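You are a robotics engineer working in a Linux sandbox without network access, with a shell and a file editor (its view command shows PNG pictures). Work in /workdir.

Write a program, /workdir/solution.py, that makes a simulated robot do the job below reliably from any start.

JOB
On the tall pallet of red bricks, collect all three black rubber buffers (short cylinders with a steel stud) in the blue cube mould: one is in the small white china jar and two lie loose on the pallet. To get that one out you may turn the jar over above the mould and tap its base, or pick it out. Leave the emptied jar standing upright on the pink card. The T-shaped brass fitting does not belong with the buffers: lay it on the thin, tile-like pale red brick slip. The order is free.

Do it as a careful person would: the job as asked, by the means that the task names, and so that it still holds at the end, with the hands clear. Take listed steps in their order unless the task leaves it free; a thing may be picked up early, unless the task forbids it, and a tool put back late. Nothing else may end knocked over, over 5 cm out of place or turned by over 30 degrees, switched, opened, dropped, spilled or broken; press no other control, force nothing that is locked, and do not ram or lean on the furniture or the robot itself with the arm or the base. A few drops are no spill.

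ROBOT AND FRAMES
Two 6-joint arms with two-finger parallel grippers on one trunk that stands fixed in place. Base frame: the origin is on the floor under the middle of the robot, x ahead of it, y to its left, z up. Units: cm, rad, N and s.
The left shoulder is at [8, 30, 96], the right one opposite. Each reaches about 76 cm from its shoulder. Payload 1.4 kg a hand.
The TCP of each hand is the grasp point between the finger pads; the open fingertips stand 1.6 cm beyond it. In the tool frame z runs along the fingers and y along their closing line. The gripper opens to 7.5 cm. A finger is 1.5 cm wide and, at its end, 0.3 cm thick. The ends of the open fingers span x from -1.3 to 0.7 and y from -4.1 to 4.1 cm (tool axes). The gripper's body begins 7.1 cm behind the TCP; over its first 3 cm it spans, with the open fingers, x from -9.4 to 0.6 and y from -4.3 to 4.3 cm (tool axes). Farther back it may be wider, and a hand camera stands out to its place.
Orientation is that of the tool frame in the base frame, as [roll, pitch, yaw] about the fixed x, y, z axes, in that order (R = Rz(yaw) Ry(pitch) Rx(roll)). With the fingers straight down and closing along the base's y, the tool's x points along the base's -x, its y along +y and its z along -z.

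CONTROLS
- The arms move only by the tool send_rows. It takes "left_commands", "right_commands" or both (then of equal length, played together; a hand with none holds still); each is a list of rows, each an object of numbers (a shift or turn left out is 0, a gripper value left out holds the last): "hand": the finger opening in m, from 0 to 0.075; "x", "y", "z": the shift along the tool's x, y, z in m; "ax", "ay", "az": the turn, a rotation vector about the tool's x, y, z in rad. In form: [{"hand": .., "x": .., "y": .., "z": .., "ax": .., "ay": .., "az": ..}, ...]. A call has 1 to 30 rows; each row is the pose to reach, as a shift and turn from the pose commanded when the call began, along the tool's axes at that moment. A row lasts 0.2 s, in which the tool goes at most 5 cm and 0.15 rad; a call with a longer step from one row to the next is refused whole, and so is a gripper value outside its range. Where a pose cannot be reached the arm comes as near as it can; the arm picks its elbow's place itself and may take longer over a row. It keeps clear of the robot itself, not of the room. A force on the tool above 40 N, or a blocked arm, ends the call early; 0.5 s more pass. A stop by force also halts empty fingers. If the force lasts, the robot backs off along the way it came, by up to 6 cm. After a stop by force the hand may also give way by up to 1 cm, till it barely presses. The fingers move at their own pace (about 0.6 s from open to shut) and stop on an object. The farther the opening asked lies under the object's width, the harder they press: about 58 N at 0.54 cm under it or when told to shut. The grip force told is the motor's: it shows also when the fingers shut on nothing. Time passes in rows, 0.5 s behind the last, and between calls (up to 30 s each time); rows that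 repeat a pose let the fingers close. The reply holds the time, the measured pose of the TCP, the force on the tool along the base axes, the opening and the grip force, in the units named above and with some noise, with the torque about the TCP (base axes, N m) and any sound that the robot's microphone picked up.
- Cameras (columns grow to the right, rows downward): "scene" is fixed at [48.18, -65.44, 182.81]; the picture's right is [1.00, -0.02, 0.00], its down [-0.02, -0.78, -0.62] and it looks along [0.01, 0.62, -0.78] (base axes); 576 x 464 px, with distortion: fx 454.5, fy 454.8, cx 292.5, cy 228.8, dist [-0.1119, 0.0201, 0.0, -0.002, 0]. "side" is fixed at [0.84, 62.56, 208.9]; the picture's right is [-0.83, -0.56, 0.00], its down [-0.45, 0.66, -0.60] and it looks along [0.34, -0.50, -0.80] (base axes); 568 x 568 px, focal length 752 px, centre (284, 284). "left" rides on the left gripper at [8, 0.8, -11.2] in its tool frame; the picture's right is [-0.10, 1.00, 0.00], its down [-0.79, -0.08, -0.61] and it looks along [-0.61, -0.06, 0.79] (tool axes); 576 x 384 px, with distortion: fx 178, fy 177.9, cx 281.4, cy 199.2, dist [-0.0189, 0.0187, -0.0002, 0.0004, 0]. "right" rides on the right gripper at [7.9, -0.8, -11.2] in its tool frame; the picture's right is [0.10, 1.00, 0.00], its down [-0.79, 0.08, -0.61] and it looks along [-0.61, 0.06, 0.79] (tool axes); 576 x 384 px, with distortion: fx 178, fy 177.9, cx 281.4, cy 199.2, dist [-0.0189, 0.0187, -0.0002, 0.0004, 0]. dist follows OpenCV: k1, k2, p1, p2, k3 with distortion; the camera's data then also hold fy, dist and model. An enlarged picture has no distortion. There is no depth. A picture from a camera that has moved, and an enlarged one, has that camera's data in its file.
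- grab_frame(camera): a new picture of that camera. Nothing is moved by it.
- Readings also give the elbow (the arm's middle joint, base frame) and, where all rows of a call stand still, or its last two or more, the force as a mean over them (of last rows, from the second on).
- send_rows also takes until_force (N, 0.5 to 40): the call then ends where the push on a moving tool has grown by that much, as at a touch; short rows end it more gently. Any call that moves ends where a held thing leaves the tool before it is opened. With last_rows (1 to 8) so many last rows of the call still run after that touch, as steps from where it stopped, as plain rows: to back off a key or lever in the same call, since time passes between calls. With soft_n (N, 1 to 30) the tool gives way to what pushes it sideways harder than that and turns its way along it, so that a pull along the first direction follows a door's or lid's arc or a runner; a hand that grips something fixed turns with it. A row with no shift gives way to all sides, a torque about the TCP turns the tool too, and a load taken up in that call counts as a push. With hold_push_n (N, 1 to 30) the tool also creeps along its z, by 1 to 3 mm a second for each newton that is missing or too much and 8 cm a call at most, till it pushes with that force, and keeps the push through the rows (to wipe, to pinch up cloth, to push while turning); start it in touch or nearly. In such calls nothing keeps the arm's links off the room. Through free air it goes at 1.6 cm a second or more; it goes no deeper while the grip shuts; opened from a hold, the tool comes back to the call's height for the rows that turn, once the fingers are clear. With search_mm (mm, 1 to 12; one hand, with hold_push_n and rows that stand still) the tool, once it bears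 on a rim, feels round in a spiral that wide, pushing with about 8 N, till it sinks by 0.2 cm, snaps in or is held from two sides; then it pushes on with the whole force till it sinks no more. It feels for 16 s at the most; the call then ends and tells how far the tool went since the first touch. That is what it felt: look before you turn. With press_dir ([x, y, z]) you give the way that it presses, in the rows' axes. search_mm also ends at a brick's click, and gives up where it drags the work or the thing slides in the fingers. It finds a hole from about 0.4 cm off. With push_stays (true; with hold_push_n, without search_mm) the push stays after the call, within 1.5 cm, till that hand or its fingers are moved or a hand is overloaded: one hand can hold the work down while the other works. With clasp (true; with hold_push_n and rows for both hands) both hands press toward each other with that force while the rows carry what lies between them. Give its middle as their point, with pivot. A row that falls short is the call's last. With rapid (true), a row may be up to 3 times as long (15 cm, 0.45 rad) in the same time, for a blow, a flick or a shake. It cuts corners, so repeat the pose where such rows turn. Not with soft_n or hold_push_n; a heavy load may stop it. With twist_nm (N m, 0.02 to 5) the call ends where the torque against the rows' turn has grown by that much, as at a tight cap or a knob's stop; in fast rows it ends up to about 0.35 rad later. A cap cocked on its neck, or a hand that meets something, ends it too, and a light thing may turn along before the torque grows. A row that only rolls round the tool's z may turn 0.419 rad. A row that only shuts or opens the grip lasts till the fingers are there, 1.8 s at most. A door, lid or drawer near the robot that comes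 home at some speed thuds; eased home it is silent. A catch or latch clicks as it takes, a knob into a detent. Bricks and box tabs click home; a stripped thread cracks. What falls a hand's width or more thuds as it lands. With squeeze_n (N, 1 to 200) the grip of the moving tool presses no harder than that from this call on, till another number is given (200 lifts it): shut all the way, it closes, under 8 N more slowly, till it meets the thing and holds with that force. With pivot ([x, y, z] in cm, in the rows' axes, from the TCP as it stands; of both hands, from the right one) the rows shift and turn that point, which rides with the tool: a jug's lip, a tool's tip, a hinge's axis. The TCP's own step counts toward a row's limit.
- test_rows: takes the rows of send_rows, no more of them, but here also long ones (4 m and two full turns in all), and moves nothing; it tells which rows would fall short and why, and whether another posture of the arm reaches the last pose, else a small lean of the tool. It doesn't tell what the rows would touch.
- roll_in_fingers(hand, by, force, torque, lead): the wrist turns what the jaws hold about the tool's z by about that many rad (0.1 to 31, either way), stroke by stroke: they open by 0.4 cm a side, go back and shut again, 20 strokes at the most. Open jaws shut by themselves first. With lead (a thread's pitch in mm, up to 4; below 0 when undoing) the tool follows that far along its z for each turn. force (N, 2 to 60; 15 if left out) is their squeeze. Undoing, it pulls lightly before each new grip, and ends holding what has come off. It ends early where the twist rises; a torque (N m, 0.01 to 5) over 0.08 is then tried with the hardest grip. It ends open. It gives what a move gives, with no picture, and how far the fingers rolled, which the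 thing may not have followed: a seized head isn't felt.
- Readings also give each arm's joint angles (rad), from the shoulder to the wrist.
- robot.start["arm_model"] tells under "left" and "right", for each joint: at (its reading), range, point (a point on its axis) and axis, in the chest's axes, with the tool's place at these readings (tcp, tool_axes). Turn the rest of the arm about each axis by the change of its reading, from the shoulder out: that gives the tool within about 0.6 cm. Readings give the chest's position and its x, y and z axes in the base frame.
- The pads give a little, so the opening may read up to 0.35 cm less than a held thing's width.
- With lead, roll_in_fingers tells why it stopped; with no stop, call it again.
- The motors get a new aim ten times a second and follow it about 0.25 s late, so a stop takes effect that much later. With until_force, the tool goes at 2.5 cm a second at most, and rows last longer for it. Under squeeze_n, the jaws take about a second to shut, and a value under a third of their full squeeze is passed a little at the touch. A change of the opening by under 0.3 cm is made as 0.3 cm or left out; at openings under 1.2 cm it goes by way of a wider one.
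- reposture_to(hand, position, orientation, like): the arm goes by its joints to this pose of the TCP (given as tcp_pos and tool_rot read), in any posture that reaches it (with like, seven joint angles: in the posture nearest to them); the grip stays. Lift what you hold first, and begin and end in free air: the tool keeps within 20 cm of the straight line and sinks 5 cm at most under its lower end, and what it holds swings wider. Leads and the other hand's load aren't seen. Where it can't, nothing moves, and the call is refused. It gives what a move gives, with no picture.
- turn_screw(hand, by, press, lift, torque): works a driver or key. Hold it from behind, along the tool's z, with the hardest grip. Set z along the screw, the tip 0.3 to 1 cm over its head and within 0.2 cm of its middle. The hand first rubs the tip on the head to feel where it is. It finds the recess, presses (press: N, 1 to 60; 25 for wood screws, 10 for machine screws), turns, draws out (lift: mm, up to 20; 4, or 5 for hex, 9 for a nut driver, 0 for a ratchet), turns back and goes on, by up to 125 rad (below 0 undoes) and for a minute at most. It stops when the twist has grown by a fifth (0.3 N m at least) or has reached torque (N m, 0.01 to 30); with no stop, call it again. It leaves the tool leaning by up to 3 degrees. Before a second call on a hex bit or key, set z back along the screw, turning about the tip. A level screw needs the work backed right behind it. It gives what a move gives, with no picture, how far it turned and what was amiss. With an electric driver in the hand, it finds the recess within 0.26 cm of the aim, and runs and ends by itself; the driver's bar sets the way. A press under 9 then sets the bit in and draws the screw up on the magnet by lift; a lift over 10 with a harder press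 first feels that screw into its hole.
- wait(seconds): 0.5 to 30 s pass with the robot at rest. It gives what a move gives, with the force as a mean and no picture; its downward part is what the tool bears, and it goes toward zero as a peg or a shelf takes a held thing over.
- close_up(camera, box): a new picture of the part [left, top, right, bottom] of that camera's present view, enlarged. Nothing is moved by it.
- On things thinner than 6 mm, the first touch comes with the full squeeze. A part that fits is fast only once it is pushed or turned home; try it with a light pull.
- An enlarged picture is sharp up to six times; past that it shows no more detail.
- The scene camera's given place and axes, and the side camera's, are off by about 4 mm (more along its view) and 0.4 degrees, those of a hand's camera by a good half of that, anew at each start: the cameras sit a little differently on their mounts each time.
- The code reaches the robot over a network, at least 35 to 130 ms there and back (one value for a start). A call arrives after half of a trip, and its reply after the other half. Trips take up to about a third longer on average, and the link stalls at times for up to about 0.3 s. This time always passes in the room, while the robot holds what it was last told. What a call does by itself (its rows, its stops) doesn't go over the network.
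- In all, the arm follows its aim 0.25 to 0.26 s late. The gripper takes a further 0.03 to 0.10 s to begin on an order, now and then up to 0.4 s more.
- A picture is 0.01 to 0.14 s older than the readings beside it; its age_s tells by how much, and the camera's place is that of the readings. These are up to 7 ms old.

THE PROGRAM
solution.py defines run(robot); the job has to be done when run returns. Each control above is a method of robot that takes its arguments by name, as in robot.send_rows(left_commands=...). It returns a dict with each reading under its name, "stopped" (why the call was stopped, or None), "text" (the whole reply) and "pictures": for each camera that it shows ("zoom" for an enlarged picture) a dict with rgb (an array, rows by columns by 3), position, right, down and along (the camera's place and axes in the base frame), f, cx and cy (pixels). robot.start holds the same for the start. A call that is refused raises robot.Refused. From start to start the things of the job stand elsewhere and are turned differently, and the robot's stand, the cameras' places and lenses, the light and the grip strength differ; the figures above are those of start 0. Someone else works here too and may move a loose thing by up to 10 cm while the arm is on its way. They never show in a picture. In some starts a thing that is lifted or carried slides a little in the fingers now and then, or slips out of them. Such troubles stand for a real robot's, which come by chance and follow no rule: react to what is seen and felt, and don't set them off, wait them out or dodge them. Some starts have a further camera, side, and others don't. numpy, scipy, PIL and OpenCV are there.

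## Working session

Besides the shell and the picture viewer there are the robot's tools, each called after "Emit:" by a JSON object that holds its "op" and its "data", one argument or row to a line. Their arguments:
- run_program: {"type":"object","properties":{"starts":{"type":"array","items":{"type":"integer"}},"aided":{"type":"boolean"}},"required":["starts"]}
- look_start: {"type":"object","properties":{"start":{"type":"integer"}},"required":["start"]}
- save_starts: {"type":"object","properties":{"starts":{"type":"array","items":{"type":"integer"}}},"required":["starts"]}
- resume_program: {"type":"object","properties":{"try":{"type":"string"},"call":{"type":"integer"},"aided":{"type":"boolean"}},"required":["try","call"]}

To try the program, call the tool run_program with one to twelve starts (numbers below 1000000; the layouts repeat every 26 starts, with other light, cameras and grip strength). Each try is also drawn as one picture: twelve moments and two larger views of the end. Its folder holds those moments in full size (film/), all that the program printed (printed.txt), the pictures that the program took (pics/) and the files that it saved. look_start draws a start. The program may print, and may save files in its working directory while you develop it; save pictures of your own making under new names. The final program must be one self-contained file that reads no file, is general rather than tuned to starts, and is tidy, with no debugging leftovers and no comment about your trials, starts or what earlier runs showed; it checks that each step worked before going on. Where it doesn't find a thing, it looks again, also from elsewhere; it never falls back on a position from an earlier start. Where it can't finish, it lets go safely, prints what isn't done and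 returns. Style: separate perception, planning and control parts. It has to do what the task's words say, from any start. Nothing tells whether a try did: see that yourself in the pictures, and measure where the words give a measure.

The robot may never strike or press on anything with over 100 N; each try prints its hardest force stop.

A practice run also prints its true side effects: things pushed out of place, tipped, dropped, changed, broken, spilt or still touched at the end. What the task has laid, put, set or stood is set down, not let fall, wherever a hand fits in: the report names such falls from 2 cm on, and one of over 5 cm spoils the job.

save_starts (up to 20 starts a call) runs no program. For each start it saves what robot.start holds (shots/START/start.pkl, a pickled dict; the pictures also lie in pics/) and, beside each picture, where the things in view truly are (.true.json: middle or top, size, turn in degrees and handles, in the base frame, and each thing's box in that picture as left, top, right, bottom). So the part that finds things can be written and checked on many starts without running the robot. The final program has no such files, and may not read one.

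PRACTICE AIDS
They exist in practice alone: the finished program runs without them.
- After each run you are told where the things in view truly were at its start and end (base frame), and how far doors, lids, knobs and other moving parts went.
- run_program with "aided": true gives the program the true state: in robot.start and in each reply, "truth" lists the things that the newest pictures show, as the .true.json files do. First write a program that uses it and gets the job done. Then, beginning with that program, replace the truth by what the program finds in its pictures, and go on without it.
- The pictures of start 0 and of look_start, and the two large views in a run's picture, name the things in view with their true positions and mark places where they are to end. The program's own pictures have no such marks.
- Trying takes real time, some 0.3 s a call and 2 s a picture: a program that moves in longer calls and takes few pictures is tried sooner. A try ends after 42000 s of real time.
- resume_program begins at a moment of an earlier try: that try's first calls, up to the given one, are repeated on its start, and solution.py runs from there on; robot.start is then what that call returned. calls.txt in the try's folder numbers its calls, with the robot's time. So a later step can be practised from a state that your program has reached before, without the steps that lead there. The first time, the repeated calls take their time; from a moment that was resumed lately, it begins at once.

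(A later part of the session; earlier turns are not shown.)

```bash
cd /workdir && cat src/30_perception.py
```

```text
# =============================================================================
# Perception
# =============================================================================

def white_balance(rgb):
    """Channel gains that make the commonest light, nearly grey colour of a picture grey."""
    pixels = cv2.blur(rgb, (5, 5)).reshape(-1, 3)[::3] + 1.0
    tints = np.log(pixels / pixels[:, 1:2])
    weights = pixels.min(1) ** 2 * (pixels.max(1) < 249)
    tint = np.zeros(3)
    for width in (0.15, 0.12, 0.09, 0.06, 0.05, 0.05):
        tint = np.average(tints, 0, weights * np.exp(-0.5 * ((tints - tint) ** 2).sum(1) / width ** 2) + 1e-9)
    return np.exp(tint.mean() - tint)


def ramp(value, low, high):
    return np.clip((value - low) / (high - low), 0, 1)


class View:
    """A picture with its camera as read, and its colour cues."""

    def __init__(self, picture, gains, masks=()):
        self.camera = pose(picture['position'],
                           Rotation.from_matrix(np.c_[picture['right'], picture['down'],
                                                      picture['along']]).as_matrix())
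        self.focal = np.array([picture['f'], picture.get('fy', picture['f'])])
        self.centre = np.array([picture['cx'], picture['cy']]) - 0.5
        self.lens = np.asarray(picture.get('dist', np.zeros(5)), float)
        self.rgb = picture['rgb']
        self.size = np.array(self.rgb.shape[1::-1])
        smooth = cv2.GaussianBlur(self.rgb.astype(np.float32), (0, 0), 0.7)
        red, green, blue = np.moveaxis(np.log(smooth * gains + 6).astype(np.float32), 2, 0)
        self.redness, self.yellowness, self.light = red - green, green - blue, blue
        self.redness += 0.12 * ((smooth[..., 0] > 247) & (smooth[..., 1] < 243))    # red is cut off there
        self.cues = {}
        self.screen = np.full(self.rgb.shape[:2], np.inf, np.float32)
        self.screen = self.screened(masks)

    def screened(self, bodies, camera=None):
        """For each pixel, the depth from which on the robot or one more convex body hides things."""
        screen = self.screen.copy()
        for points in bodies:
            pixels, depth = self.project(points, camera)
            if (depth > 0.5).sum() > 2:
                outline = cv2.convexHull(np.clip(pixels[depth > 0.5], -9e3, 9e3).astype(np.int32))
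                layer = cv2.fillConvexPoly(np.full_like(screen, np.inf), outline, float(depth.mean()))
                screen = np.minimum(screen, layer)
        return screen

    def behind(self, body):
        """This view with one more body in the way."""
        view = copy.copy(self)
        view.screen = self.screened([body])
        return view

    def cue(self, name):
        if name not in self.cues:
            r, y = self.redness, self.yellowness
            self.cues[name] = {
                'light': lambda: self.light,
                'dark': lambda: -self.light,
                'grey': lambda: ramp(-np.hypot(r + 0.03, y + 0.03), -0.2, -0.1),
                'blue': lambda: ramp(-r - y, 0.2, 0.9),
                'pink': lambda: ramp(r - 1.3 * y, 0.1, 0.5) * ramp(r, 0.0, 0.15) * ramp(-y, -0.15, 0),
                'brass': lambda: ramp(y - r, 0.08, 0.38) * ramp(r, -0.05, 0.08),
                'pale': lambda: ramp(-y, -0.3, -0.2) * ramp(y, -0.02, 0.05) * ramp(r - y, -0.01, 0.05) * ramp(r, 0.08, 0.15),
                'brick': lambda: ramp(r, 0.15, 0.22) * ramp(y, 0.0, 0.08) * ramp(r - y, -0.3, -0.2),
            }[name]()
        return self.cues[name]

    def project(self, points, camera=None):
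        """Pixels and depths of points; the camera stands as read unless given."""
        camera = self.camera if camera is None else camera
        p = (points - camera[:3, 3]) @ camera[:3, :3]
        depth = p[..., 2]
        x, y = p[..., 0] / np.maximum(depth, 0.3), p[..., 1] / np.maximum(depth, 0.3)
        k1, k2, p1, p2, _ = self.lens
        r2 = np.minimum(x * x + y * y, 5.0)
        scale = 1 + r2 * (k1 + r2 * k2)
        bent = np.stack([x * scale + 2 * p1 * x * y + p2 * (r2 + 2 * x * x),
                         y * scale + 2 * p2 * x * y + p1 * (r2 + 2 * y * y)], -1)
        return bent * self.focal + self.centre, depth

    def shows(self, pixels, depth, screen=None):
        """Which points lie in the picture and are not hidden."""
        inside = (depth > 1) & np.all((pixels >= 2) & (pixels <= self.size - 3), -1)
        index = np.clip(pixels, 0, self.size - 1).astype(int)
        return inside & (depth < (self.screen if screen is None else screen)[index[..., 1], index[..., 0]])

    def sample(self, name, pixels):
        flat = np.ascontiguousarray(pixels.reshape(-1, pixels.shape[-2], 2), np.float32)
        values = cv2.remap(self.cue(name), flat, None, cv2.INTER_LINEAR,
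                           borderMode=cv2.BORDER_REPLICATE)
        return values.reshape(pixels.shape[:-1])


OUTLINE_SAMPLES = 56


def outline_samples(camera, thing):
    """Per part: outline points in the thing's frame, their pixels' outward normals, the part."""
    local = inverse(thing.pose) @ camera
    hulls = {}
    for index, part in enumerate(thing.shape.parts):
        p = (part.points - local[:3, 3]) @ local[:3, :3]
        if p[:, 2].min() < 1.0:
            return []
        if part.facing is None or unit(local[:3, 3] - part.points.mean(0)) @ part.facing > 0.1:
            flat = (1000 * p[:, :2] / p[:, 2:]).astype(np.float32)
            order = cv2.convexHull(flat, returnPoints=False)[:, 0]
            hulls[index] = flat[order], part.points[order], p[order, 2]
    samples = []
    for index, (flat, corners, depth) in hulls.items():
        part = thing.shape.parts[index]
        edges = np.roll(flat, -1, 0) - flat
        lengths = np.linalg.norm(edges, axis=1)
        ends = np.cumsum(lengths)
        along = (np.arange(OUTLINE_SAMPLES) + 0.5) / OUTLINE_SAMPLES * ends[-1]
        i = np.searchsorted(ends, along)
        j = (i + 1) % len(flat)
        share = 1 - (ends[i] - along) / lengths[i]
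        spots = flat[i] + edges[i] * share[:, None]
        share = share / depth[j] / (share / depth[j] + (1 - share) / depth[i])
        points = corners[i] + (corners[j] - corners[i]) * share[:, None]
        normals = unit(edges[i][:, ::-1] * [1, -1])
        keep = np.ones(OUTLINE_SAMPLES, bool)
        for rim in (hulls[other][0] for other in part.hidden_by if other in hulls):
            outward = unit((np.roll(rim, -1, 0) - rim)[:, ::-1] * [1, -1])
            keep &= np.einsum('nmk,mk->nm', spots[:, None] - rim, outward).max(1) > 60 / depth.mean()
        samples.append((points[keep], normals[keep], part))
    return samples


def unobstructed(points, eye, obstacles):
    """Which points are seen from the eye past the obstacles."""
    steps = np.arange(0.6, min(40, np.linalg.norm(eye - points[0]) - 3), 0.5)
    rays = points[:, None] + unit(eye - points)[:, None] * steps[:, None]
    clear = np.ones(len(points), bool)
    for obstacle in obstacles:
        if obstacle.shape.height > 1 and (obstacle.distance(rays[::4, ::5]) < 2.0).any():
            clear &= obstacle.distance(rays).min(1) > 0.05
    return clear


def find_edges(view, cue, pixels, normals, reach):
    """Offsets along the normals, within reach (px), of the best falling edges; their strengths."""
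    taps = np.linspace(-1, 1, 25)
    offsets = reach[:, None] * taps
    gap = np.maximum(1.5, reach / 12)[:, None]
    across = normals[:, None, ::-1] * [1, -1]

    def profile(at):
        spots = pixels[:, None] + normals[:, None] * at[..., None]
        return sum(view.sample(cue, spots + across * k) for k in (-1.2, 0, 1.2)) / 3

    inner, outer = profile(offsets - gap), profile(offsets + gap)
    contrast = inner - outer
    # Blur spreads an edge evenly in brightness, not in its logarithm.
    sign = {'light': 1, 'dark': -1}.get(cue)
    fall = sign * (np.exp(sign * inner) - np.exp(sign * outer)) if sign else contrast
    peak = (fall[:, 1:-1] >= fall[:, :-2]) & (fall[:, 1:-1] >= fall[:, 2:])
    merit = np.where(peak, np.sqrt(np.maximum(contrast[:, 1:-1], 0)), 0) * np.exp(-0.7 * taps[1:-1] ** 2)
    rows, best = np.arange(len(pixels)), merit.argmax(1) + 1
    a, b, c = fall[rows, best - 1], fall[rows, best], fall[rows, best + 1]
    fine = np.clip(0.5 * (a - c) / np.minimum(a - 2 * b + c, -1e-6), -0.5, 0.5)
    return offsets[rows, best] + fine * reach / 12, np.where(merit.max(1) > 0, contrast[rows, best], 0)


@dataclass
class Sight:
    """Pictures taken by one camera from one place.

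    mount is the pose, as read, of what carries the camera; the true one is
    nudged(mount, error).
    """
    views: list
    mount: np.ndarray
    error: np.ndarray = field(default_factory=lambda: np.zeros(6))

    def camera(self, view, error=None):
        return nudged(self.mount, self.error if error is None else error) @ inverse(self.mount) @ view.camera


MIN_CONTRAST, MIN_SEEN, MIN_SUPPORT = 0.16, 0.35, 0.66
COARSE_TO_FINE = (2.0, 1.4, 1.0, 0.7, 0.5, 0.35, 0.35)


def fit_outlines(sight, things, spreads, camera_spread=np.zeros(6), reaches=COARSE_TO_FINE,
                 obstacles=()):
    """Move the things and the camera till the things' outlines lie on edges of the pictures.

    Each spread holds six standard deviations about the present pose, 0 for fixed.
    Updates the things and the sight's error.
    """
    scale = np.concatenate([camera_spread] + list(spreads)).reshape(-1, 6)
    free = np.argwhere(scale > 0)
    state = np.zeros_like(scale)
    first_error, first_poses = sight.error.copy(), [thing.pose for thing in things]

    def pixels_of(view, k, points, at):
        camera = sight.camera(view, first_error + at[0] * scale[0])
        return view.project(apply(nudged(first_poses[k], at[k + 1] * scale[k + 1]), points), camera)

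    for reach in reaches:
        slopes, gaps, widths, weights = [], [], [], []
        found, seen, total = np.zeros((3, len(things)))
        for view, (k, thing) in itertools.product(sight.views, enumerate(things)):
            camera = sight.camera(view)
            samples = outline_samples(camera, thing)
            if not samples:
                continue
            points, normals = (np.concatenate([s[i] for s in samples]) for i in (0, 1))
            cues = np.array([part.cue for rim, _, part in samples for _ in rim])
            worth = np.array([part.weight for rim, _, part in samples for _ in rim])
            pixels, depth = pixels_of(view, k, points, state)
            shown = view.shows(pixels, depth)
            if shown.any():
                others = [o for o in obstacles if o is not thing]
                shown &= unobstructed(apply(thing.pose, points), camera[:3, 3], others)
            total[k] = max(worth.sum(), 0.6 * OUTLINE_SAMPLES)
            if shown.sum() < 4:
                continue
            points, normals, cues, worth, pixels = (a[shown] for a in (points, normals, cues, worth, pixels))
            px_per_cm = view.focal[0] / depth[shown]
            window = np.maximum(2.5, min(reach, 0.6 * thing.shape.radius) * px_per_cm)
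            offset, strength = np.zeros((2, len(points)))
            for cue in set(cues):
                m = cues == cue
                offset[m], strength[m] = find_edges(view, cue, pixels[m], normals[m], window[m])
            good = (strength > MIN_CONTRAST) & view.shows(pixels + normals * offset[:, None], depth[shown])
            noise = np.hypot(0.5, 0.04 * px_per_cm)
            if worth.sum() >= 0.8 * seen[k]:
                seen[k], found[k] = worth.sum(), worth[good & (np.abs(offset) < np.hypot(1.2, 0.17 * px_per_cm))].sum()
            slope = np.zeros((len(points), len(free)))
            for column, (row, axis) in enumerate(free):
                if row in (0, k + 1):
                    at = state.copy()
                    at[row, axis] += 1e-3
                    slope[:, column] = ((pixels_of(view, k, points, at)[0] - pixels) * normals).sum(1) * 1e3
            slopes.append((slope / noise[:, None])[good])
            gaps.append((offset / noise)[good])
            widths.append(np.maximum(1.5, 0.25 * window / noise)[good])
            weights.append(0.3 * ramp(strength, 0, 2.5 * MIN_CONTRAST)[good])
        if slopes and len(free):
            slope, gap, width, weight = map(np.concatenate, (slopes, gaps, widths, weights))
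            now, step = state[tuple(free.T)], np.zeros(len(free))
            for widen in (2, 1, 1, 1):
                w = weight / (1 + ((gap - slope @ step) / (widen * width)) ** 2) ** 2 * (1.5 / width)
                step = np.linalg.solve(slope.T @ (slope * w[:, None]) + np.eye(len(free)),
                                       slope.T @ (w * gap) - now)
            state[tuple(free.T)] = now + step
        sight.error = first_error + state[0] * scale[0]
        for k, thing in enumerate(things):
            thing.pose = nudged(first_poses[k], state[k + 1] * scale[k + 1])
            thing.seen, thing.support = seen[k] / max(total[k], 1), found[k] / max(seen[k], 1)
```

```bash
cd /workdir && cat src/35_world.py
```

```text
def _buffer_hint(ring):
    plate = ring('light', 1.2, BUFFER_BODY)
    return (ring('grey', 1.2, BUFFER_BODY) * ramp(plate - ring('light', 0.4, 1.2, 2.0), 0.1, 1.2)
            * ramp(plate - ring('light', 2.8, BUFFER_BODY), -0.2, 0.8))


def _lying_buffer_hint(ring):
    body = ring('light', 0.8, BUFFER_RADIUS)
    return ramp(ring('light', 3.6, 1.0) - body, 0.1, 1.2) * ramp(-ring('blue', 0.8, BUFFER_RADIUS), -0.5, 0)


def _jar_hint(ring):
    rim = ring('light', 3.65, 6.3)
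    apart = ramp(rim - ring('light', 5.6, 5.0), 0, 1.2) + 0.5 * (1 - ring('grey', 5.6, 5.0))
    return (ring('grey', 3.65, 6.3) * ring('grey', 3.0, 4.5) * np.minimum(apart, 1) * ramp(rim, 3.9, 4.6)
            * ramp(rim - ring('light', 1.9, 4.0), -0.5, 0.4))


def _slip_hint(ring):
    top, around = ring('light', 3.5, SLIP_HEIGHT), ring('light', 13.0, 0.0)
    return (ring('pale', 4.5, SLIP_HEIGHT) * ring('pale', 2, SLIP_HEIGHT) * (0.3 + ring('pale', 8.5, SLIP_HEIGHT))
            * ramp(top - around, 0.0, 0.3) * ramp(ring('brick', 13.0, 0.0), 0.1, 0.4))


# How much a place looks like a shape, from mean cues on level rings about it.
HINTS = {
    BUFFER: _buffer_hint,
    LYING_BUFFER: _lying_buffer_hint,
    JAR: _jar_hint,
    SLIP: _slip_hint,
    MOULD: lambda ring: ring('blue', 5.3, 0.7) * ring('blue', 5.3, 10.3) * (1 - 0.5 * ring('blue', 9.5, 5.4)),
    TEE: lambda ring: ring('brass', 0.6, 1.0) * (0.5 + ring('brass', 1.7, 1.0)) * (1 - ring('brass', 4.5, 1.0)),
    CARD: lambda ring: ring('pink', 3.0, 0.2) * (0.4 + ring('pink', 5.5, 0.2)) * (1 - ring('pink', 9.5, 0.2)),
}


def hints(view, camera, shape, places, screen=None):
    toward = unit((camera[:3, 3] - places) * [1, 1, 0])

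    def ring(cue, radius, height, nearer=0.0):
        pixels, depth = view.project((places + toward * nearer)[:, None] + lathe([(radius, height)], 10), camera)
        shown = view.shows(pixels, depth, screen)
        return np.average(view.sample(cue, pixels), 1, shown + 1e-3)

    return HINTS.get(shape, HINTS[shape.kind])(ring) * view.shows(*view.project(places + UP * shape.height / 2, camera))


def on_level(spread, shape):
    """Spreads for fit_outlines of a thing that stands on its surface."""
    return np.array([spread, spread, 0, 0, 0, spread * 0.3 / shape.radius if shape.symmetry else 0])


def cover(view, camera, screen, shape, top):
    """The card or pale brick that covers its colour best, with its top near a point; and its misfit."""
    colour = 'pink' if shape is CARD else 'pale'
    corners = shape.parts[0].points[:4]
    rim = np.concatenate([np.linspace(a, b, 7)[1:-1] for a, b in zip(corners, np.roll(corners, 1, 0))])
    outward = np.sign(rim) * (np.abs(rim) == corners[0]) * [1, 1, 0]
    spots = np.concatenate([rim + outward * gap for gap in (-2.5, -0.7, 0.7, 1.5)])
    worth = np.repeat([0.4, 0.6, -0.6, -0.4], len(rim))

    def poses(choices):
        return pose(np.r_[top[:2], shape.level] + choices * [1, 1, 0], about(2, choices[:, 2]))

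    def cost(choices):
        pixels, depth = view.project(apply(poses(choices), spots), camera)
        return -np.where(view.shows(pixels, depth, screen), view.sample(colour, pixels) - 0.5, 0) @ worth

    choice, misfit = search(cost, [-shape.radius] * 2 + [-0.3], [shape.radius] * 2 + [np.pi], count=150, rounds=14)
    return Thing(shape, poses(choice[None])[0]), misfit


def guesses(view, camera, screen, shape, place):
    """Things that might stand at a place which looks like a shape."""
    top, eye = place + UP * shape.height, camera[:3, 3]
    if shape is CARD:
        return [cover(view, camera, screen, CARD, top)[0]]
    if shape is SLIP:       # the thick brick has the same colour
        higher = top + (eye - top) * (THICK_HEIGHT - SLIP_HEIGHT) / max(eye[2] - top[2], 8)
        covers = cover(view, camera, screen, SLIP, top), cover(view, camera, screen, THICK_BRICK, higher)
        return [min(covers, key=lambda found: found[1])[0]]
    return [Thing(shape, flat_pose(*place, yaw)) for yaw in np.arange(0, max(shape.symmetry, 0.1) - 0.01, 30 * DEG)]


def best_fit(sight, trials, obstacles):
    """The one of the trial things that can be fitted to the pictures best, or None."""
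    first = 3.0 if trials[0].shape not in FLAT else 1.2
    for reaches in (first * np.array([1, 0.75, 0.5, 0.33]), (0.7, 0.5, 0.35, 0.35)):
        for thing in trials:
            fit_outlines(sight, [thing], [on_level(3.0, thing.shape)], reaches=reaches, obstacles=obstacles)
        trials = sorted((t for t in trials if t.seen > MIN_SEEN), key=lambda t: -t.support)[:3]
    return trials[0] if trials else None


def is_free(shape, places, obstacles, overlap=0.0):
    """Which of the places leave room for a shape."""
    room = min(1.0, shape.height / 2 - 0.1)
    gaps = [o.distance(places + UP * (room + 0.1)) for o in obstacles if o.shape.height > 1]
    return np.min(gaps + [np.full(len(places), np.inf)], 0) > room - overlap


def find(sight, shape, centre, radius, obstacles):
    """Things of a shape that stand at the level of a centre, near it; the best supported first."""
    view = sight.views[0]
    camera = sight.camera(view)
    steps = np.arange(-radius, radius, min(1.0, shape.radius / 3.6))
    grid = np.stack(np.meshgrid(steps, steps, [0.0]), -1).reshape(-1, 3)
    places = grid[np.linalg.norm(grid, axis=1) < radius] + centre
    places = places[is_free(shape, places, obstacles)]
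    if shape is not SLIP:       # which is found before the stack that it lies on
        places = places[np.min([o.distance(places) for o in obstacles], 0) < 1.0]
    if not len(places):
        return []
    bulky = [o for o in obstacles if o.shape.parts and o.shape not in FLAT]
    screen = view.screened([o.hull for o in bulky if radius > 5 or o.distance(centre) > 5], camera)
    merit, found = hints(view, camera, shape, places, screen), []
    for stack in (o for o in obstacles if o.shape is STACK):
        x, y, _ = apply(inverse(stack.pose), places).T
        merit[np.maximum(-x, y) > BOARD_WIDTH + 2] *= 0.3       # beside the pallet
    for attempt in range(8):
        if merit.max() < 0.12 or attempt > 3 and found:
            break
        place = places[merit.argmax()]
        merit[np.linalg.norm(places - place, axis=1) < 1.2 * shape.radius] = 0
        thing = best_fit(sight, guesses(view, camera, screen, shape, place), obstacles)
        wanted = 0.45 if shape is MOULD else MIN_SUPPORT        # nothing else is blue
        if thing and thing.support > wanted and is_free(shape, thing.place[None], obstacles, 1.0)[0]:
            found.append(thing)
    return sorted(found, key=lambda t: -t.support)


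def rough_error(sight, things, spread):
    """The error of the sight with which the things' colours show where they should."""
    view = sight.views[0]
    camera, mount = sight.camera(view), nudged(sight.mount, sight.error)[:3, 3]

    def cost(changes):
        back = turn(-changes[:, 3:])
        merit = sum(hints(view, camera, t.shape, mount + rotate(back, t.place - mount - changes[:, :3]))
                    for t in things if t.kind in HINTS)
        return 0.03 * ((changes / spread) ** 2).sum(1) - merit

    change = search(cost, -2.2 * spread, 2.2 * spread, count=200, rounds=12)[0]
    return difference(nudged(nudged(sight.mount, sight.error), change), sight.mount)


def fit_stack(sights, mould, things):
    """The brick stack, from the columns over the pallet whose foot and top both look like brick."""
    steps = np.arange(-70.0, 71.0)
    feet = np.stack(np.meshgrid(steps, steps, [0.0]), -1).reshape(-1, 3) + mould.place
    votes = np.zeros(len(feet))
    for thing in things:        # each stands either on the stack or beside it
        under = thing.distance(feet + UP * (thing.place[2] - PALLET_TOP)) < 0.1
        votes[under] += 3 if thing.place[2] > BRICK_TOP - 1 else -3
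    for sight in sights:
        view = sight.views[0]
        camera = sight.camera(view)
        screen = view.screened([t.hull for t in things if t.shape not in FLAT], camera)
        pixels, depth = view.project(feet[:, None] + UP * [[0.6], [BRICK_HEIGHT - 0.3]], camera)
        shown = view.shows(pixels, depth, screen)
        brick = view.sample('brick', pixels)
        votes += (brick * shown).min(1) - ((1 - brick) * shown).max(1)
    votes = np.tanh(votes).reshape(len(steps), -1).astype(np.float32)
    samples = np.stack(np.meshgrid(np.arange(-7.5, 23), np.arange(-59.0, 8, 1.5), [0.0]), -1).reshape(-1, 3)
    signs = np.where((samples[:, 0] > 0) & (samples[:, 1] < 0), 1, -1)

    def corners(choice):
        return pose(np.c_[choice[:, :2], 0 * choice[:, 0]], about(2, choice[:, 2]))

    def cost(choice):
        cells = (apply(corners(choice), samples)[..., :2] - steps[0]).astype(np.float32)
        return -(cv2.remap(votes, cells, None, cv2.INTER_LINEAR) * signs).mean(1)

    choice, _ = search(cost, [-20, -15, -60 * DEG], [35, 45, 60 * DEG], count=200, rounds=25)
    return Thing(STACK, shifted(corners(choice[None])[0], mould.place))


class World:
    """What is known of the things on the pallet."""

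    COUNTS = {MOULD: 1, JAR: 1, SLIP: 1, THICK_BRICK: 1, CARD: 1, TEE: 1, BUFFER: 3}
    WORK_AREA = np.array([52.0, 0.0, PALLET_TOP])

    def __init__(self):
        self.things = []
        self.pallet = Thing(PALLET, flat_pose(0, 0, PALLET_TOP))
        self.stack = None
        self.overviews = []
        self.fallen = set()     # kinds of things that may have toppled
        self.hideouts = set()   # kinds of vessels that may hold a buffer which shows nowhere

    @property
    def solids(self):
        return self.things + [s for s in (self.pallet, self.stack) if s]

    @property
    def centre(self):
        return self.one(MOULD).place if self.one(MOULD) else self.WORK_AREA

    def all(self, shape):
        return [t for t in self.things if t.kind is shape]

    def one(self, shape):
        return next(iter(self.all(shape)), None)

    def lacking(self):
        return [shape for shape, count in self.COUNTS.items() if len(self.all(shape)) < count]

    def contents(self, vessel):
        return [t for t in self.things if holds(vessel, t)]

    def vessel_of(self, thing):
        return next((v for v in self.things if holds(v, thing)), None)

    def forget(self, thing):
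        self.things = [t for t in self.things if t is not thing and not holds(thing, t)]

    def note_fall(self, thing, middle):
        """A carried thing has left the fingers at a point."""
        self.fallen.add(thing.kind)
        for vessel in self.all(MOULD) + self.all(JAR):
            if thing.kind is BUFFER and np.linalg.norm((middle - vessel.place)[:2]) < vessel.shape.radius + 2:
                self.hideouts.add(vessel.shape)

    def presume(self, shape):
        """Take a lacking buffer to be in the vessel of this shape, if that may hide one."""
        vessel = self.one(shape)
        if vessel and shape in self.hideouts and BUFFER in self.lacking():
            self.things.append(Thing(BUFFER, shifted(vessel.pose, UP * JAR_FLOOR), spread=0.3, sure=True))
            self.hideouts.remove(shape)

    def relocate(self, thing, to):
        """Give a thing a new pose, and take its contents along; False where it cannot be."""
        vessel = self.vessel_of(thing)
        if vessel and vessel.shape is JAR and np.linalg.norm((to[:3, 3] - vessel.place)[:2]) > JAR_PLAY:
            return False
        for inmate in self.contents(thing):
            inmate.pose = shifted(inmate.pose, to[:3, 3] - thing.place)
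        thing.pose = to
        return True

    def fitted(self, sight, error, spread):
        """Copies of the sight and the things, fitted to each other from a first guess of the error."""
        sight, things = replace(sight, error=error), [replace(t) for t in self.things]
        fit_outlines(sight, things, [on_level(t.spread, t.shape) for t in things], spread,
                     obstacles=things + self.solids[len(things):])
        return sight, things

    def observe(self, sight, spread, focus=None):
        """Fit the sight's error and the known things; seek those that are not where they were."""
        def agreement(fit):
            return sum(t.seen * (t.support - 0.4) for t in fit[1])

        guess = sight.error
        for again in (True, False):
            fit = self.fitted(sight, guess, spread)
            if again and spread[0] > 0.4 and agreement(fit) < 0.4 * sum(t.seen for t in fit[1]):
                rough = rough_error(sight, self.things, spread)
                other = self.fitted(sight, rough, spread)
                if agreement(other) > agreement(fit):
                    fit, guess = other, rough
            sight.error = fit[0].error
            for thing, found in sorted(zip(self.things, fit[1]), key=lambda pair: -pair[0].shape.radius):
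                thing.seen, thing.support = found.seen, found.support
                if found.support > 0.5 and found.seen > 0.15:
                    self.relocate(thing, found.pose)
            doubtful = [t for t in self.things if t.seen > (0.25 if t is focus else 0.5)
                        and t.support < (0.9 if t is focus and t.kind in self.fallen else 0.7)]
            if not (again and any([self.seek(sight, thing) for thing in doubtful])):
                break
        for thing in self.things:
            if thing.seen > 0.5 and thing.support > MIN_SUPPORT:
                steepness = unit(sight.views[0].camera[:3, 3] - thing.place)[2]
                thing.spread = min(thing.spread, max(0.15, 0.12 / max(steepness, 0.12)))

    def find(self, sight, kind, centre, radius, obstacles):
        """Things of a kind, in all the forms that it may have taken; the likeliest first."""
        forms = [kind] + (TOPPLED.get(kind, []) if kind in self.fallen else [])
        found = [thing for form in forms for thing in find(sight, form, centre, radius, obstacles)]
        return sorted((t for t in found if t.shape is kind or t.seen > 0.6), key=lambda t: -t.credit)

    def seek(self, sight, thing):
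        """Look for a thing around its last place; whether it was found elsewhere."""
        vessel, contents = self.vessel_of(thing), self.contents(thing)
        if thing.shape is THICK_BRICK or vessel and vessel.shape is MOULD:
            return False
        others = [s for s in self.solids if s is not thing and s not in contents]
        radius = 2.0 if vessel or thing.support > 0.7 else 13.0
        for found in self.find(sight, thing.kind, thing.place, radius, others):
            away = np.linalg.norm(found.place - thing.place)
            if found.kind is thing.kind and found.credit > thing.credit + (0.06 if away < 2.5 else 0.2):
                if self.relocate(thing, found.pose):
                    thing.shape, thing.spread = found.shape, 0.6
                    return True
        return False

    def shows(self, thing):
        """Whether the last look showed the thing, or the vessel that it is in."""
        return any(t and t.seen > 0.2 and t.support > 0.5 for t in (thing, self.vessel_of(thing)))

    def prune(self, sight):
        """Forget what the sight should have shown, but shows neither in outline nor in colour."""
        view = sight.views[0]
        for thing in list(self.things):
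            kept = thing not in self.things or self.vessel_of(thing) or thing.shape is MOULD and self.contents(thing)
            if thing.seen > 0.6 and thing.support < 0.4 and not kept:
                around = thing.place + lathe([(0.3, 0), (1.2, 0)], 6)
                if thing.kind is not TEE or hints(view, sight.camera(view), TEE, around).max() < 0.3:
                    self.forget(thing)

    def add(self, thing):
        """Take in a thing if one of its kind is lacking and its place is free."""
        twins = [t for t in self.things if (t.shape in FLAT) == (thing.shape in FLAT)
                 and np.linalg.norm(t.place - thing.place) < 0.7 * max(t.shape.radius, thing.shape.radius)]
        if thing.kind in self.lacking() and not twins:
            self.things.append(thing)
            if thing.shape is JAR:
                self.hideouts.add(JAR)
                self.presume(JAR)

    def discover(self, sight, anywhere=False):
        """Add the lacking things that the sight shows; anywhere, small ones also up on the bricks.

        Unsure things that it does not show give way to those that it does.
        """
        unsure = [t for t in self.things if not (t.sure or self.shows(t))]
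        for thing in unsure:
            self.forget(thing)
        wanted = [(shape, shape.level) for shape in (MOULD, JAR, SLIP, CARD, TEE, BUFFER)]
        if anywhere:
            wanted += itertools.product((TEE, BUFFER), (BRICK_TOP + SLIP_HEIGHT, BRICK_TOP))
        for shape, level in wanted:
            if {shape, THICK_BRICK if shape is SLIP else shape} & set(self.lacking()):
                for thing in self.find(sight, shape, np.r_[self.centre[:2], level], 44.0, self.solids + unsure):
                    self.add(thing)
        for thing in unsure:
            self.add(thing)

    def map_stack(self, sight):
        self.overviews.append(sight)
        if self.one(MOULD):
            self.stack = fit_stack(self.overviews[-4:], self.one(MOULD), self.things)


def held_pose(sight, shape, held):
    """A carried thing's pose in the tool frame as the hand's pictures show it, or None."""
    tool = inverse(sight.views[0].camera) @ sight.mount     # in the camera's frame
    thing = Thing(shape, tool @ held)
    depth = 0.6 if shape is JAR else 0.0        # a small thing's size tells too little of it
    fit_outlines(Sight(sight.views, sight.mount, difference(tool, sight.mount)), [thing],
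                 [np.r_[0.6, 0.6, depth, [8 * DEG] * 3]], reaches=COARSE_TO_FINE[1:])
    return inverse(tool) @ thing.pose if thing.seen > 0.25 and thing.support > 0.45 else None
```

```bash
cd /workdir && cat src/40_kinematics.py src/50_planning.py; cat dev/f0.py
```

```text
# =============================================================================
# Kinematics
# =============================================================================

def tool_axes(heading, tilt):
    """The fingers point down, tilted up toward the heading, and close level across it."""
    return about(2, heading) @ about(1, np.pi - np.asarray(tilt))


class Kinematics:
    """One arm: base turn, shoulder, elbow, wrist pitch, wrist yaw and roll."""

    def __init__(self, model, chest):
        self.used = [i for i, (low, high) in enumerate(model['range']) if high > low]
        self.limits, at, points, axes = (np.array(model[key])[self.used]
                                         for key in ('range', 'at', 'point', 'axis'))
        T, joints = np.eye(4), []
        for point, axis, change in zip(points + chest, unit(axes), [0, 0, 0, 0, np.pi / 2, 0] - at):
            R = turn(axis * change)
            T = T @ pose(point - R @ point, R)
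            joints.append(apply(T, point[None])[0])
        base, shoulder, elbow, wrist, knuckle, roll = joints
        self.sign = np.sign(axes[0, 2])
        self.base = np.r_[base[:2], shoulder[2]]
        self.offset, self.upper = shoulder[0] - base[0], elbow[2] - shoulder[2]
        self.fore, self.link = np.linalg.norm(wrist - elbow), knuckle[2] - wrist[2]
        self.crook = np.arctan2(elbow[0] - wrist[0], wrist[2] - elbow[2])
        self.hand = apply(T, np.array([model['tcp']]) + chest)[0] - np.r_[roll[:2], knuckle[2]]

    def bearing(self, points):
        return np.arctan2(points[..., 1] - self.base[1], points[..., 0] - self.base[0])

    def joints(self, tools):
        """Joint angles for tool poses, and by how much the arm could still stretch."""
        R = tools[..., :3, :3]
        knuckle = tools[..., :3, 3] - R @ self.hand
        yaw = self.bearing(knuckle)
        M = about(2, -yaw) @ R
        pitch = np.arctan2(M[..., 0, 2], M[..., 2, 2]) % (2 * np.pi)
        side = -np.arcsin(np.clip(M[..., 1, 2], -1, 1))
        roll = np.arctan2(M[..., 1, 0], M[..., 1, 1])
        out = np.linalg.norm((knuckle - self.base)[..., :2], axis=-1) - self.offset - self.link * np.sin(pitch)
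        up = knuckle[..., 2] - self.base[2] - self.link * np.cos(pitch)
        span = np.hypot(out, up)
        bend = np.arccos(np.clip((span ** 2 - self.upper ** 2 - self.fore ** 2)
                                 / (2 * self.upper * self.fore), -1, 1))
        shoulder = np.arctan2(out, up) - np.arctan2(self.fore * np.sin(bend),
                                                    self.upper + self.fore * np.cos(bend))
        elbow = bend + self.crook
        angles = [self.sign * yaw, shoulder, elbow, pitch - shoulder - elbow,
                  np.pi / 2 + self.sign * side, self.sign * roll]
        return np.stack(angles, -1), self.upper + self.fore - span

    def place(self, angles):
        """Tool poses for joint angles, and the places of shoulder, elbow, wrist and knuckle."""
        yaw, shoulder, elbow, wrist, side, roll = np.moveaxis(angles, -1, 0)
        swing, pitch = about(2, self.sign * yaw), shoulder + elbow + wrist
        chain = [self.base + swing[..., 0] * self.offset]
        for length, lean in ((self.upper, shoulder), (self.fore, shoulder + elbow - self.crook),
                             (self.link, pitch)):
            chain.append(chain[-1] + (swing @ about(1, lean))[..., 2] * length)
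        R = swing @ about(1, pitch) @ about(0, self.sign * (side - np.pi / 2)) @ about(2, self.sign * roll)
        return pose(chain[-1] + R @ self.hand, R), np.stack(chain, -2)

    def strain(self, tools):
        """0 for poses well within reach, 1 at its end, more beyond."""
        angles, slack = self.joints(tools)
        room = np.minimum(angles - self.limits[:, 0], self.limits[:, 1] - angles).min(-1)
        return np.maximum(0, np.maximum(1 - slack / 1.6, 1 - room / (9 * DEG)))


# =============================================================================
# Planning
# =============================================================================

CLASH = 10.0                # cost of a pose that all but touches something or is at the end of the reach
RULED_OUT = 1000.0
HOVER = 9.0                 # how far the empty hand stays above a grip or a release when it travels


@dataclass
class Way:
    """A key pose of the tool and the way up from it. The fields may hold many ways.

    For each cm that it rises, the pivot moves aside by drift, and the tool tilts
    outward about it, along the bearing, by rate.
    """
    key: np.ndarray
    pivot: np.ndarray
    bearing: np.ndarray
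    drift: np.ndarray
    rate: np.ndarray

    def through(self, heights):
        heights = np.asarray(heights, float)
        swing = about(2, self.bearing)[..., None, :, :]
        tilt = swing @ about(1, -self.rate[..., None] * heights) @ np.swapaxes(swing, -1, -2)
        rise = (UP + self.drift)[..., None, :] * heights[:, None]
        pivot, key = self.pivot[..., None, :], self.key[..., None, :, :]
        return pose(pivot + rise + rotate(tilt, key[..., :3, 3] - pivot), tilt @ key[..., :3, :3])

    def at(self, height):
        return self.through([height])[0]

    def between(self, start, end):
        return self.through(np.linspace(start, end, int(abs(end - start)) + 2))

    def up_from(self, tool, height):
        """Poses that lead up to a height alongside this way, from a pose that is near it."""
        tools = self.between(min(tool[2, 3] - self.key[2, 3], height), height)
        return shifted(tools[1:], tool[:3, 3] - tools[0, :3, 3])

    def select(self, index):
        return Way(*(values[index, ...] for values in vars(self).values()))


@dataclass(eq=False)
class Grip:
    """A way of taking a thing: the fingertips come down to a point of it and close there."""
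    point: tuple            # in the thing's frame
    width: float
    opening: float
    squeeze: float
    heading: float = None   # of the tool in the thing's frame; None if the thing is round
    cost: float = 0.0
    rise: float = 0.0       # of the point for each rad of tilt beyond 30 degrees
    give: float = 0.5       # how much nearer than the width the fingers may come

    def is_on(self, opening):
        """Whether shut fingers that stand this far apart have the thing between them."""
        return max(0.15, self.width - self.give) < opening < self.width + 0.7


def _across(point, width, quarters, give=0.5, cost=0.0):
    """Grips from the given quarter turns: with ample room beside the fingers, or with little."""
    return [Grip(point, width, min(width + room, 7.0), 60, k * np.pi / 2, cost + tightness, give=give)
            for room, tightness in ((2.4, 0.0), (1.3, 1.2)) for k in quarters]


def _socket_grips():
    """Grips on one end of the tee, for where there is no room on both sides of it."""
    return [grip for k in range(3) for grip in
            _across(about(2, k * np.pi / 2) @ [2.1, 0, 0.3], 2 * TEE_RADIUS, [k + 2], cost=5.0)]


GRIPS = {
    BUFFER: [Grip((0, 0, BUFFER_BODY + 0.2), 2 * STUD_RADIUS, 2.4, 60),
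             Grip((0, 0, BUFFER_BODY + 0.45), 2 * STUD_RADIUS, 1.7, 60, cost=2.0)],
    JAR: [Grip((0, side * (JAR_MOUTH + JAR_RIM) / 2, JAR_HEIGHT - 2.4), JAR_RIM - JAR_MOUTH, 3.0, 35, rise=1.7)
          for side in (-1, 1)],
    TEE: _across((0, 0.2, 0.3), TEE_LENGTH, (1, 3)) + _across((0, 0.65, 0.3), TEE_WIDTH, (0, 2)) + _socket_grips(),
    LYING_BUFFER: (_across((-0.9, 0, 0.6), 2 * BUFFER_RADIUS, (0, 2), give=1.2)
                   + _across((0, 0, 0.6), BUFFER_HEIGHT, (1, 3), give=2.6)),
    TEE_ON_BRANCH: _across((0, 0, 1.2), TEE_LENGTH, (1, 3)) + _across((0, 0, 0.6), 2 * TEE_RADIUS, (0, 2), 0.7),
    TEE_ON_END: _across((0, 0.65, 1.2), TEE_WIDTH, (0, 2)) + _across((0, 0.2, 1.2), 2 * TEE_RADIUS, (1, 3), 0.7),
}


@dataclass
class Site:
    """Where a kind of thing is set down, in the frame of the thing that receives it."""
    shape: Shape
    floor: float
    half: tuple             # how far off the site's middle it may be aimed
    bounds: tuple           # how far off it may come to rest
    lean: float             # how far it may lean when it is let go
    lift: float             # how high above the floor it may be let go
    raised: float           # how high it is lifted from where it stood
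    lowered: float          # from how high it comes down to the site
    mouth: float = np.inf   # how high above the floor it has to pass through the site's middle

    def bears(self, target, thing):
        """Whether a thing rests within the site; the tee has to lie flat."""
        off = apply(inverse(target.pose), thing.place[None])[0] - UP * self.floor
        return (np.abs(off) < [*self.bounds, 1.0]).all() and thing.shape.usual is not TEE


SITES = {
    BUFFER: Site(MOULD, MOULD_FLOOR, (2.8, 2.8), (5.0, 5.0), 50 * DEG, 6.0, HOVER, 12.0, MOULD_HEIGHT - MOULD_FLOOR),
    JAR: Site(CARD, CARD_HEIGHT, (2.0, 0.3), (4.2, 2.0), 10 * DEG, 0.0, 3.0, 3.0),
    TEE: Site(SLIP, SLIP_HEIGHT, (5.8, 2.2), (9.0, 4.6), 55 * DEG, 1.0, HOVER, 5.0),
}


def bearable(cost, thing):
    """Whether a plan will do; after failed tries also one in which the hand grazes something."""
    return cost < 2 * CLASH * min(1 + thing.tries, 3)


def heading_of(axes):
    return np.arctan2(-axes[..., 0, 1], axes[..., 1, 1])


class Planner:
    """Finds poses and paths for one arm in the world.

    as_read turns true tool poses into those that the arm has to be told.
    """

    GRASP_BOX = np.array([[-60, 60], [0, 72], [0, 2.6]]) * DEG

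    def __init__(self, kinematics, as_read, world):
        self.kinematics, self.as_read, self.world = kinematics, as_read, world

    def crowding(self, tools, opening, load=None, skip=None, room=0.0, landing=False):
        """For each run of tool poses (n x k), the cost of passing close to the solids.

        load holds the points of what is carried, in the tool frame. room is
        wanted on top of the usual gaps, for each of the k poses. In a landing,
        fingers and load may touch the flat surfaces.
        """
        fingers = finger_points(opening)
        links = self.kinematics.place(self.kinematics.joints(tools)[0])[1]
        elbow, wrist = links[..., 1:2, :], links[..., 2:3, :]
        groups = [(apply(tools, HAND_BALLS[:, :3]), HAND_BALLS[:, 3], 1.8),
                  (wrist + np.array([[0], [0.25], [0.5]]) * (elbow - wrist), LINK_RADIUS, 2.5),
                  (apply(tools, fingers), 0.0, 1.1 - 0.1 * fingers[:, 2])]
        if load is not None:
            groups.append((apply(tools, load[..., None, :, :]), 0.0, 0.8))
        cost, room = np.zeros(len(tools)), np.reshape(room, (-1, 1))
        for solid in self.world.solids:
            flat, worst = solid.shape in FLAT, np.zeros(len(tools))
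            for points, radii, wanted in groups[:2] if flat and landing else groups:
                bounds = points.reshape(-1, 3)
                nearest = np.clip(solid.middle, bounds.min(0), bounds.max(0))
                if solid is not skip and np.linalg.norm(nearest - solid.middle) < solid.shape.radius + 10:
                    gaps = (solid.distance(points.astype(np.float32)) - radii) / (wanted + room / (1 + flat))
                    worst = np.maximum(worst, 1 - gaps.min((-1, -2)))
            cost += CLASH * (worst ** 3 + (worst > 1))
        if load is not None and self.world.stack:    # keep the load over the pallet
            middles = apply(inverse(self.world.stack.pose), groups[-1][0].mean(-2))
            cost += 0.2 * np.maximum(-middles[..., 0].min(-1) - (BOARD_WIDTH - 5), 0) ** 2
        return cost

    def way_cost(self, way, height, cost, opening, load, skip, flare=0.0):
        """The given costs of many ways, plus those of reach and crowding; flare is room wanted higher up."""
        shares = np.array([0, 0.12, 0.3, 0.5, 0.7, 1])
        tools = way.through(height * shares)
        cost = cost + CLASH * self.kinematics.strain(self.as_read(tools)).max(-1) ** 3 + 8 * way.rate
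        chosen = np.argsort(cost)[:240]
        chosen = chosen[cost[chosen] < 3 * CLASH]
        cost += RULED_OUT
        if len(chosen):
            cost[chosen] += self.crowding(tools[chosen], opening, load[chosen], skip, flare * ramp(shares, 0.1, 0.6), True) - RULED_OUT
        return cost

    def grasps(self, thing, grip, choices):
        """Ways to grip a thing; each choice is a heading off the bearing, a tilt and the way's rate."""
        swerve, tilt, rate = choices.T
        bearing = np.full(len(choices), self.kinematics.bearing(thing.place))
        yaw = bearing + swerve if grip.heading is None else np.full(len(choices), yaw_of(thing.pose))
        heading = yaw + (grip.heading or 0.0)
        tips = (FINGER_SECTIONS[0, 0] * np.cos(tilt) + FINGER_EDGE * np.sin(tilt)
                + grip.rise * np.maximum(tilt - 30 * DEG, 0))
        centre = (thing.place + rotate(about(2, yaw), grip.point)
                  - PAD_AHEAD * about(2, heading)[..., 0] + UP * tips[:, None])
        return Way(pose(centre, tool_axes(heading, tilt)), thing.middle + 0 * centre, bearing, 0 * centre, rate)

    def grasp_costs(self, thing, grip, choices):
        way = self.grasps(thing, grip, choices)
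        load = apply(inverse(way.key) @ thing.pose, thing.shape.skin)
        cost = grip.cost + 0.8 * choices[:, 0] ** 2 + (0.3 + grip.rise) * choices[:, 1]
        return self.way_cost(way, HOVER, cost, grip.opening, load, thing)

    def releases(self, shape, held, grip, choices):
        """Ways to set down a thing that has the pose held in the tool frame.

        Each choice is its place on the site, the heading off the bearing, its
        two leans, its height over the floor, and the way's retreat and rate.
        """
        x, y, swerve, pitch, sideways, lift, retreat, rate = choices.T
        site = SITES[shape.kind]
        target = self.world.one(site.shape)
        spot = apply(target.pose, np.c_[x, y, 0 * x + site.floor])
        bearing = self.kinematics.bearing(spot)
        level = np.swapaxes(held[..., :3, :3], -1, -2)
        axes = (about(2, bearing + swerve) @ about(1, -pitch) @ about(0, sideways)
                @ about(2, -heading_of(level)) @ level)
        turned, fingers = pose(np.zeros(3), axes), finger_points(grip.opening)
        middle = apply(turned @ held, UP[None] * shape.height / 2)[:, 0]
        lowest = np.minimum(apply(turned @ held, shape.skin)[..., 2].min(-1),
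                            apply(turned, fingers[fingers[:, 2] > 0])[..., 2].min(-1) - 0.15)
        key = pose(spot - np.c_[middle[:, :2], lowest - lift], axes)
        drift = ((target.place - spot) * [1, 1, 0] / (site.mouth - lift[:, None])
                 - retreat[:, None] * about(2, bearing)[..., 0])
        return Way(key, key[:, :3, 3] + middle, bearing, drift, rate)

    def release_costs(self, thing, held, grip, choices):
        shape, site = thing.shape, SITES[thing.kind]
        target = self.world.one(site.shape)
        way = self.releases(shape, held, grip, choices)
        fall = np.maximum(way.pivot[:, 2] - (target.place[2] + site.floor + shape.height / 2), 0)
        leaning = np.arccos(np.clip((way.key @ held)[:, 2, 2], -1, 1))
        cost = 0.6 * choices[:, 2] ** 2 + fall * np.minimum(0.7 + 0.25 * fall, 1.3)
        if shape.usual is TEE:      # taken on end, it has to lean so far that it settles flat
            cost += 3 * CLASH * ramp(leaning, 65 * DEG, 30 * DEG) ** 3
        else:
            cost += 2.3 * (leaning / site.lean) ** 2
        if site.shape is not MOULD:
            cost += 1.5 * ((choices[:, :2] / np.maximum(site.half, 1.5)) ** 2).sum(1)
        elif len(self.world.contents(target)) < 2:      # keep the near side free for those to come
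            off = way.pivot[:, :2] - target.place[:2]
            ahead = off @ about(2, self.kinematics.bearing(target.place))[:2, 0]
            cost += 0.5 * (8 - ahead - np.linalg.norm(off, axis=1))
        load = apply(held, shape.skin) + np.zeros((len(choices), 1, 1))
        return self.way_cost(way, max(site.lowered, 6.0), cost, grip.opening, load, thing, flare=1.2)

    @staticmethod
    def release_box(site):
        reach = np.array([*site.half, 60 * DEG, site.lean, site.lean])
        return np.r_[np.c_[-reach, reach], [[0, site.lift], [-0.1, 0.7 if site.lift else 0.1], [0, 2.6 * DEG]]]

    def plan_transfer(self, thing, grip, near=None):
        """The best choice of a grasp together with its release, and the cost of both."""
        def cost(choices):
            total = self.grasp_costs(thing, grip, choices[:, :3])
            ok = total < RULED_OUT
            if ok.any():
                held = inverse(self.grasps(thing, grip, choices[ok, :3]).key) @ thing.pose
                total[ok] += self.release_costs(thing, held, grip, choices[ok, 3:])
            return np.where(ok, total, RULED_OUT + total)

        return search(cost, *np.r_[self.GRASP_BOX, self.release_box(SITES[thing.kind])].T,
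                      rounds=16 if near is None else 28, near=near)

    def plan_release(self, thing, held, grip, near=None):
        return search(lambda choices: self.release_costs(thing, held, grip, choices),
                      *self.release_box(SITES[thing.kind]).T, count=160, rounds=28 if near is None else 14, near=near)

    def plan_path(self, start, end, opening, load=None):
        """Tool poses from start to end, arched as far as needed to pass clear of the solids."""
        first, last = (self.kinematics.joints(T)[0] for T in (start, end))
        low, high = self.kinematics.limits.T

        def poses(arches, shares):
            angles = first + shares[:, None] * (last - first) + np.zeros((len(arches), 1, 1))
            angles[..., 1:4] += arches[:, None] * np.sin(np.pi * shares)[:, None] ** 0.7
            angles[..., 2] = np.maximum(angles[..., 2], min(first[2], last[2], self.kinematics.crook + 0.4))
            return self.kinematics.place(np.clip(angles, low + 0.02, high - 0.02))[0]

        def cost(arches):
            tools = poses(arches, np.linspace(0.08, 0.92, 11))
            return self.crowding(tools, opening, load, room=2.5) + 2 * (arches ** 2).sum(1)

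        arch = np.zeros((1, 3))
        if cost(arch)[0] > 0.3:
            arch = search(cost, [-0.7, -0.5, -0.6], [0, 0.8, 0.2], count=40, rounds=6, near=arch[0])[0][None]
        return np.r_[poses(arch, np.linspace(0, 1, 25)[1:-1])[0], [end]]


exec(open('/workdir/dev/lib.py').read())
ims=[]
for run in ('017_start100','017_start103','017_start104','017_start107'):
    S=replay('/workdir/runs/'+run)
    for s in S[:2]:
        v=s.views[0]; pts=apply(s.mount,finger_points(s.opening)); px=v.project(pts)[0]
        c=v.project(s.mount[None,:3,3])[0][0].astype(int); x0,y0=c[0]-90,c[1]-30; K=4
        im=cv2.resize(v.rgb[y0:y0+75,x0:x0+180],None,fx=K,fy=K,interpolation=cv2.INTER_CUBIC)
        for p in px: cv2.circle(im,(int((p[0]-x0+.5)*K),int((p[1]-y0+.5)*K)),1,(0,255,0),-1)
        ims.append(im[::-1,::-1,::-1])
cv2.imwrite('/workdir/v/a.png',np.vstack([np.hstack(ims[i:i+2]) for i in range(0,len(ims),2)]))
```

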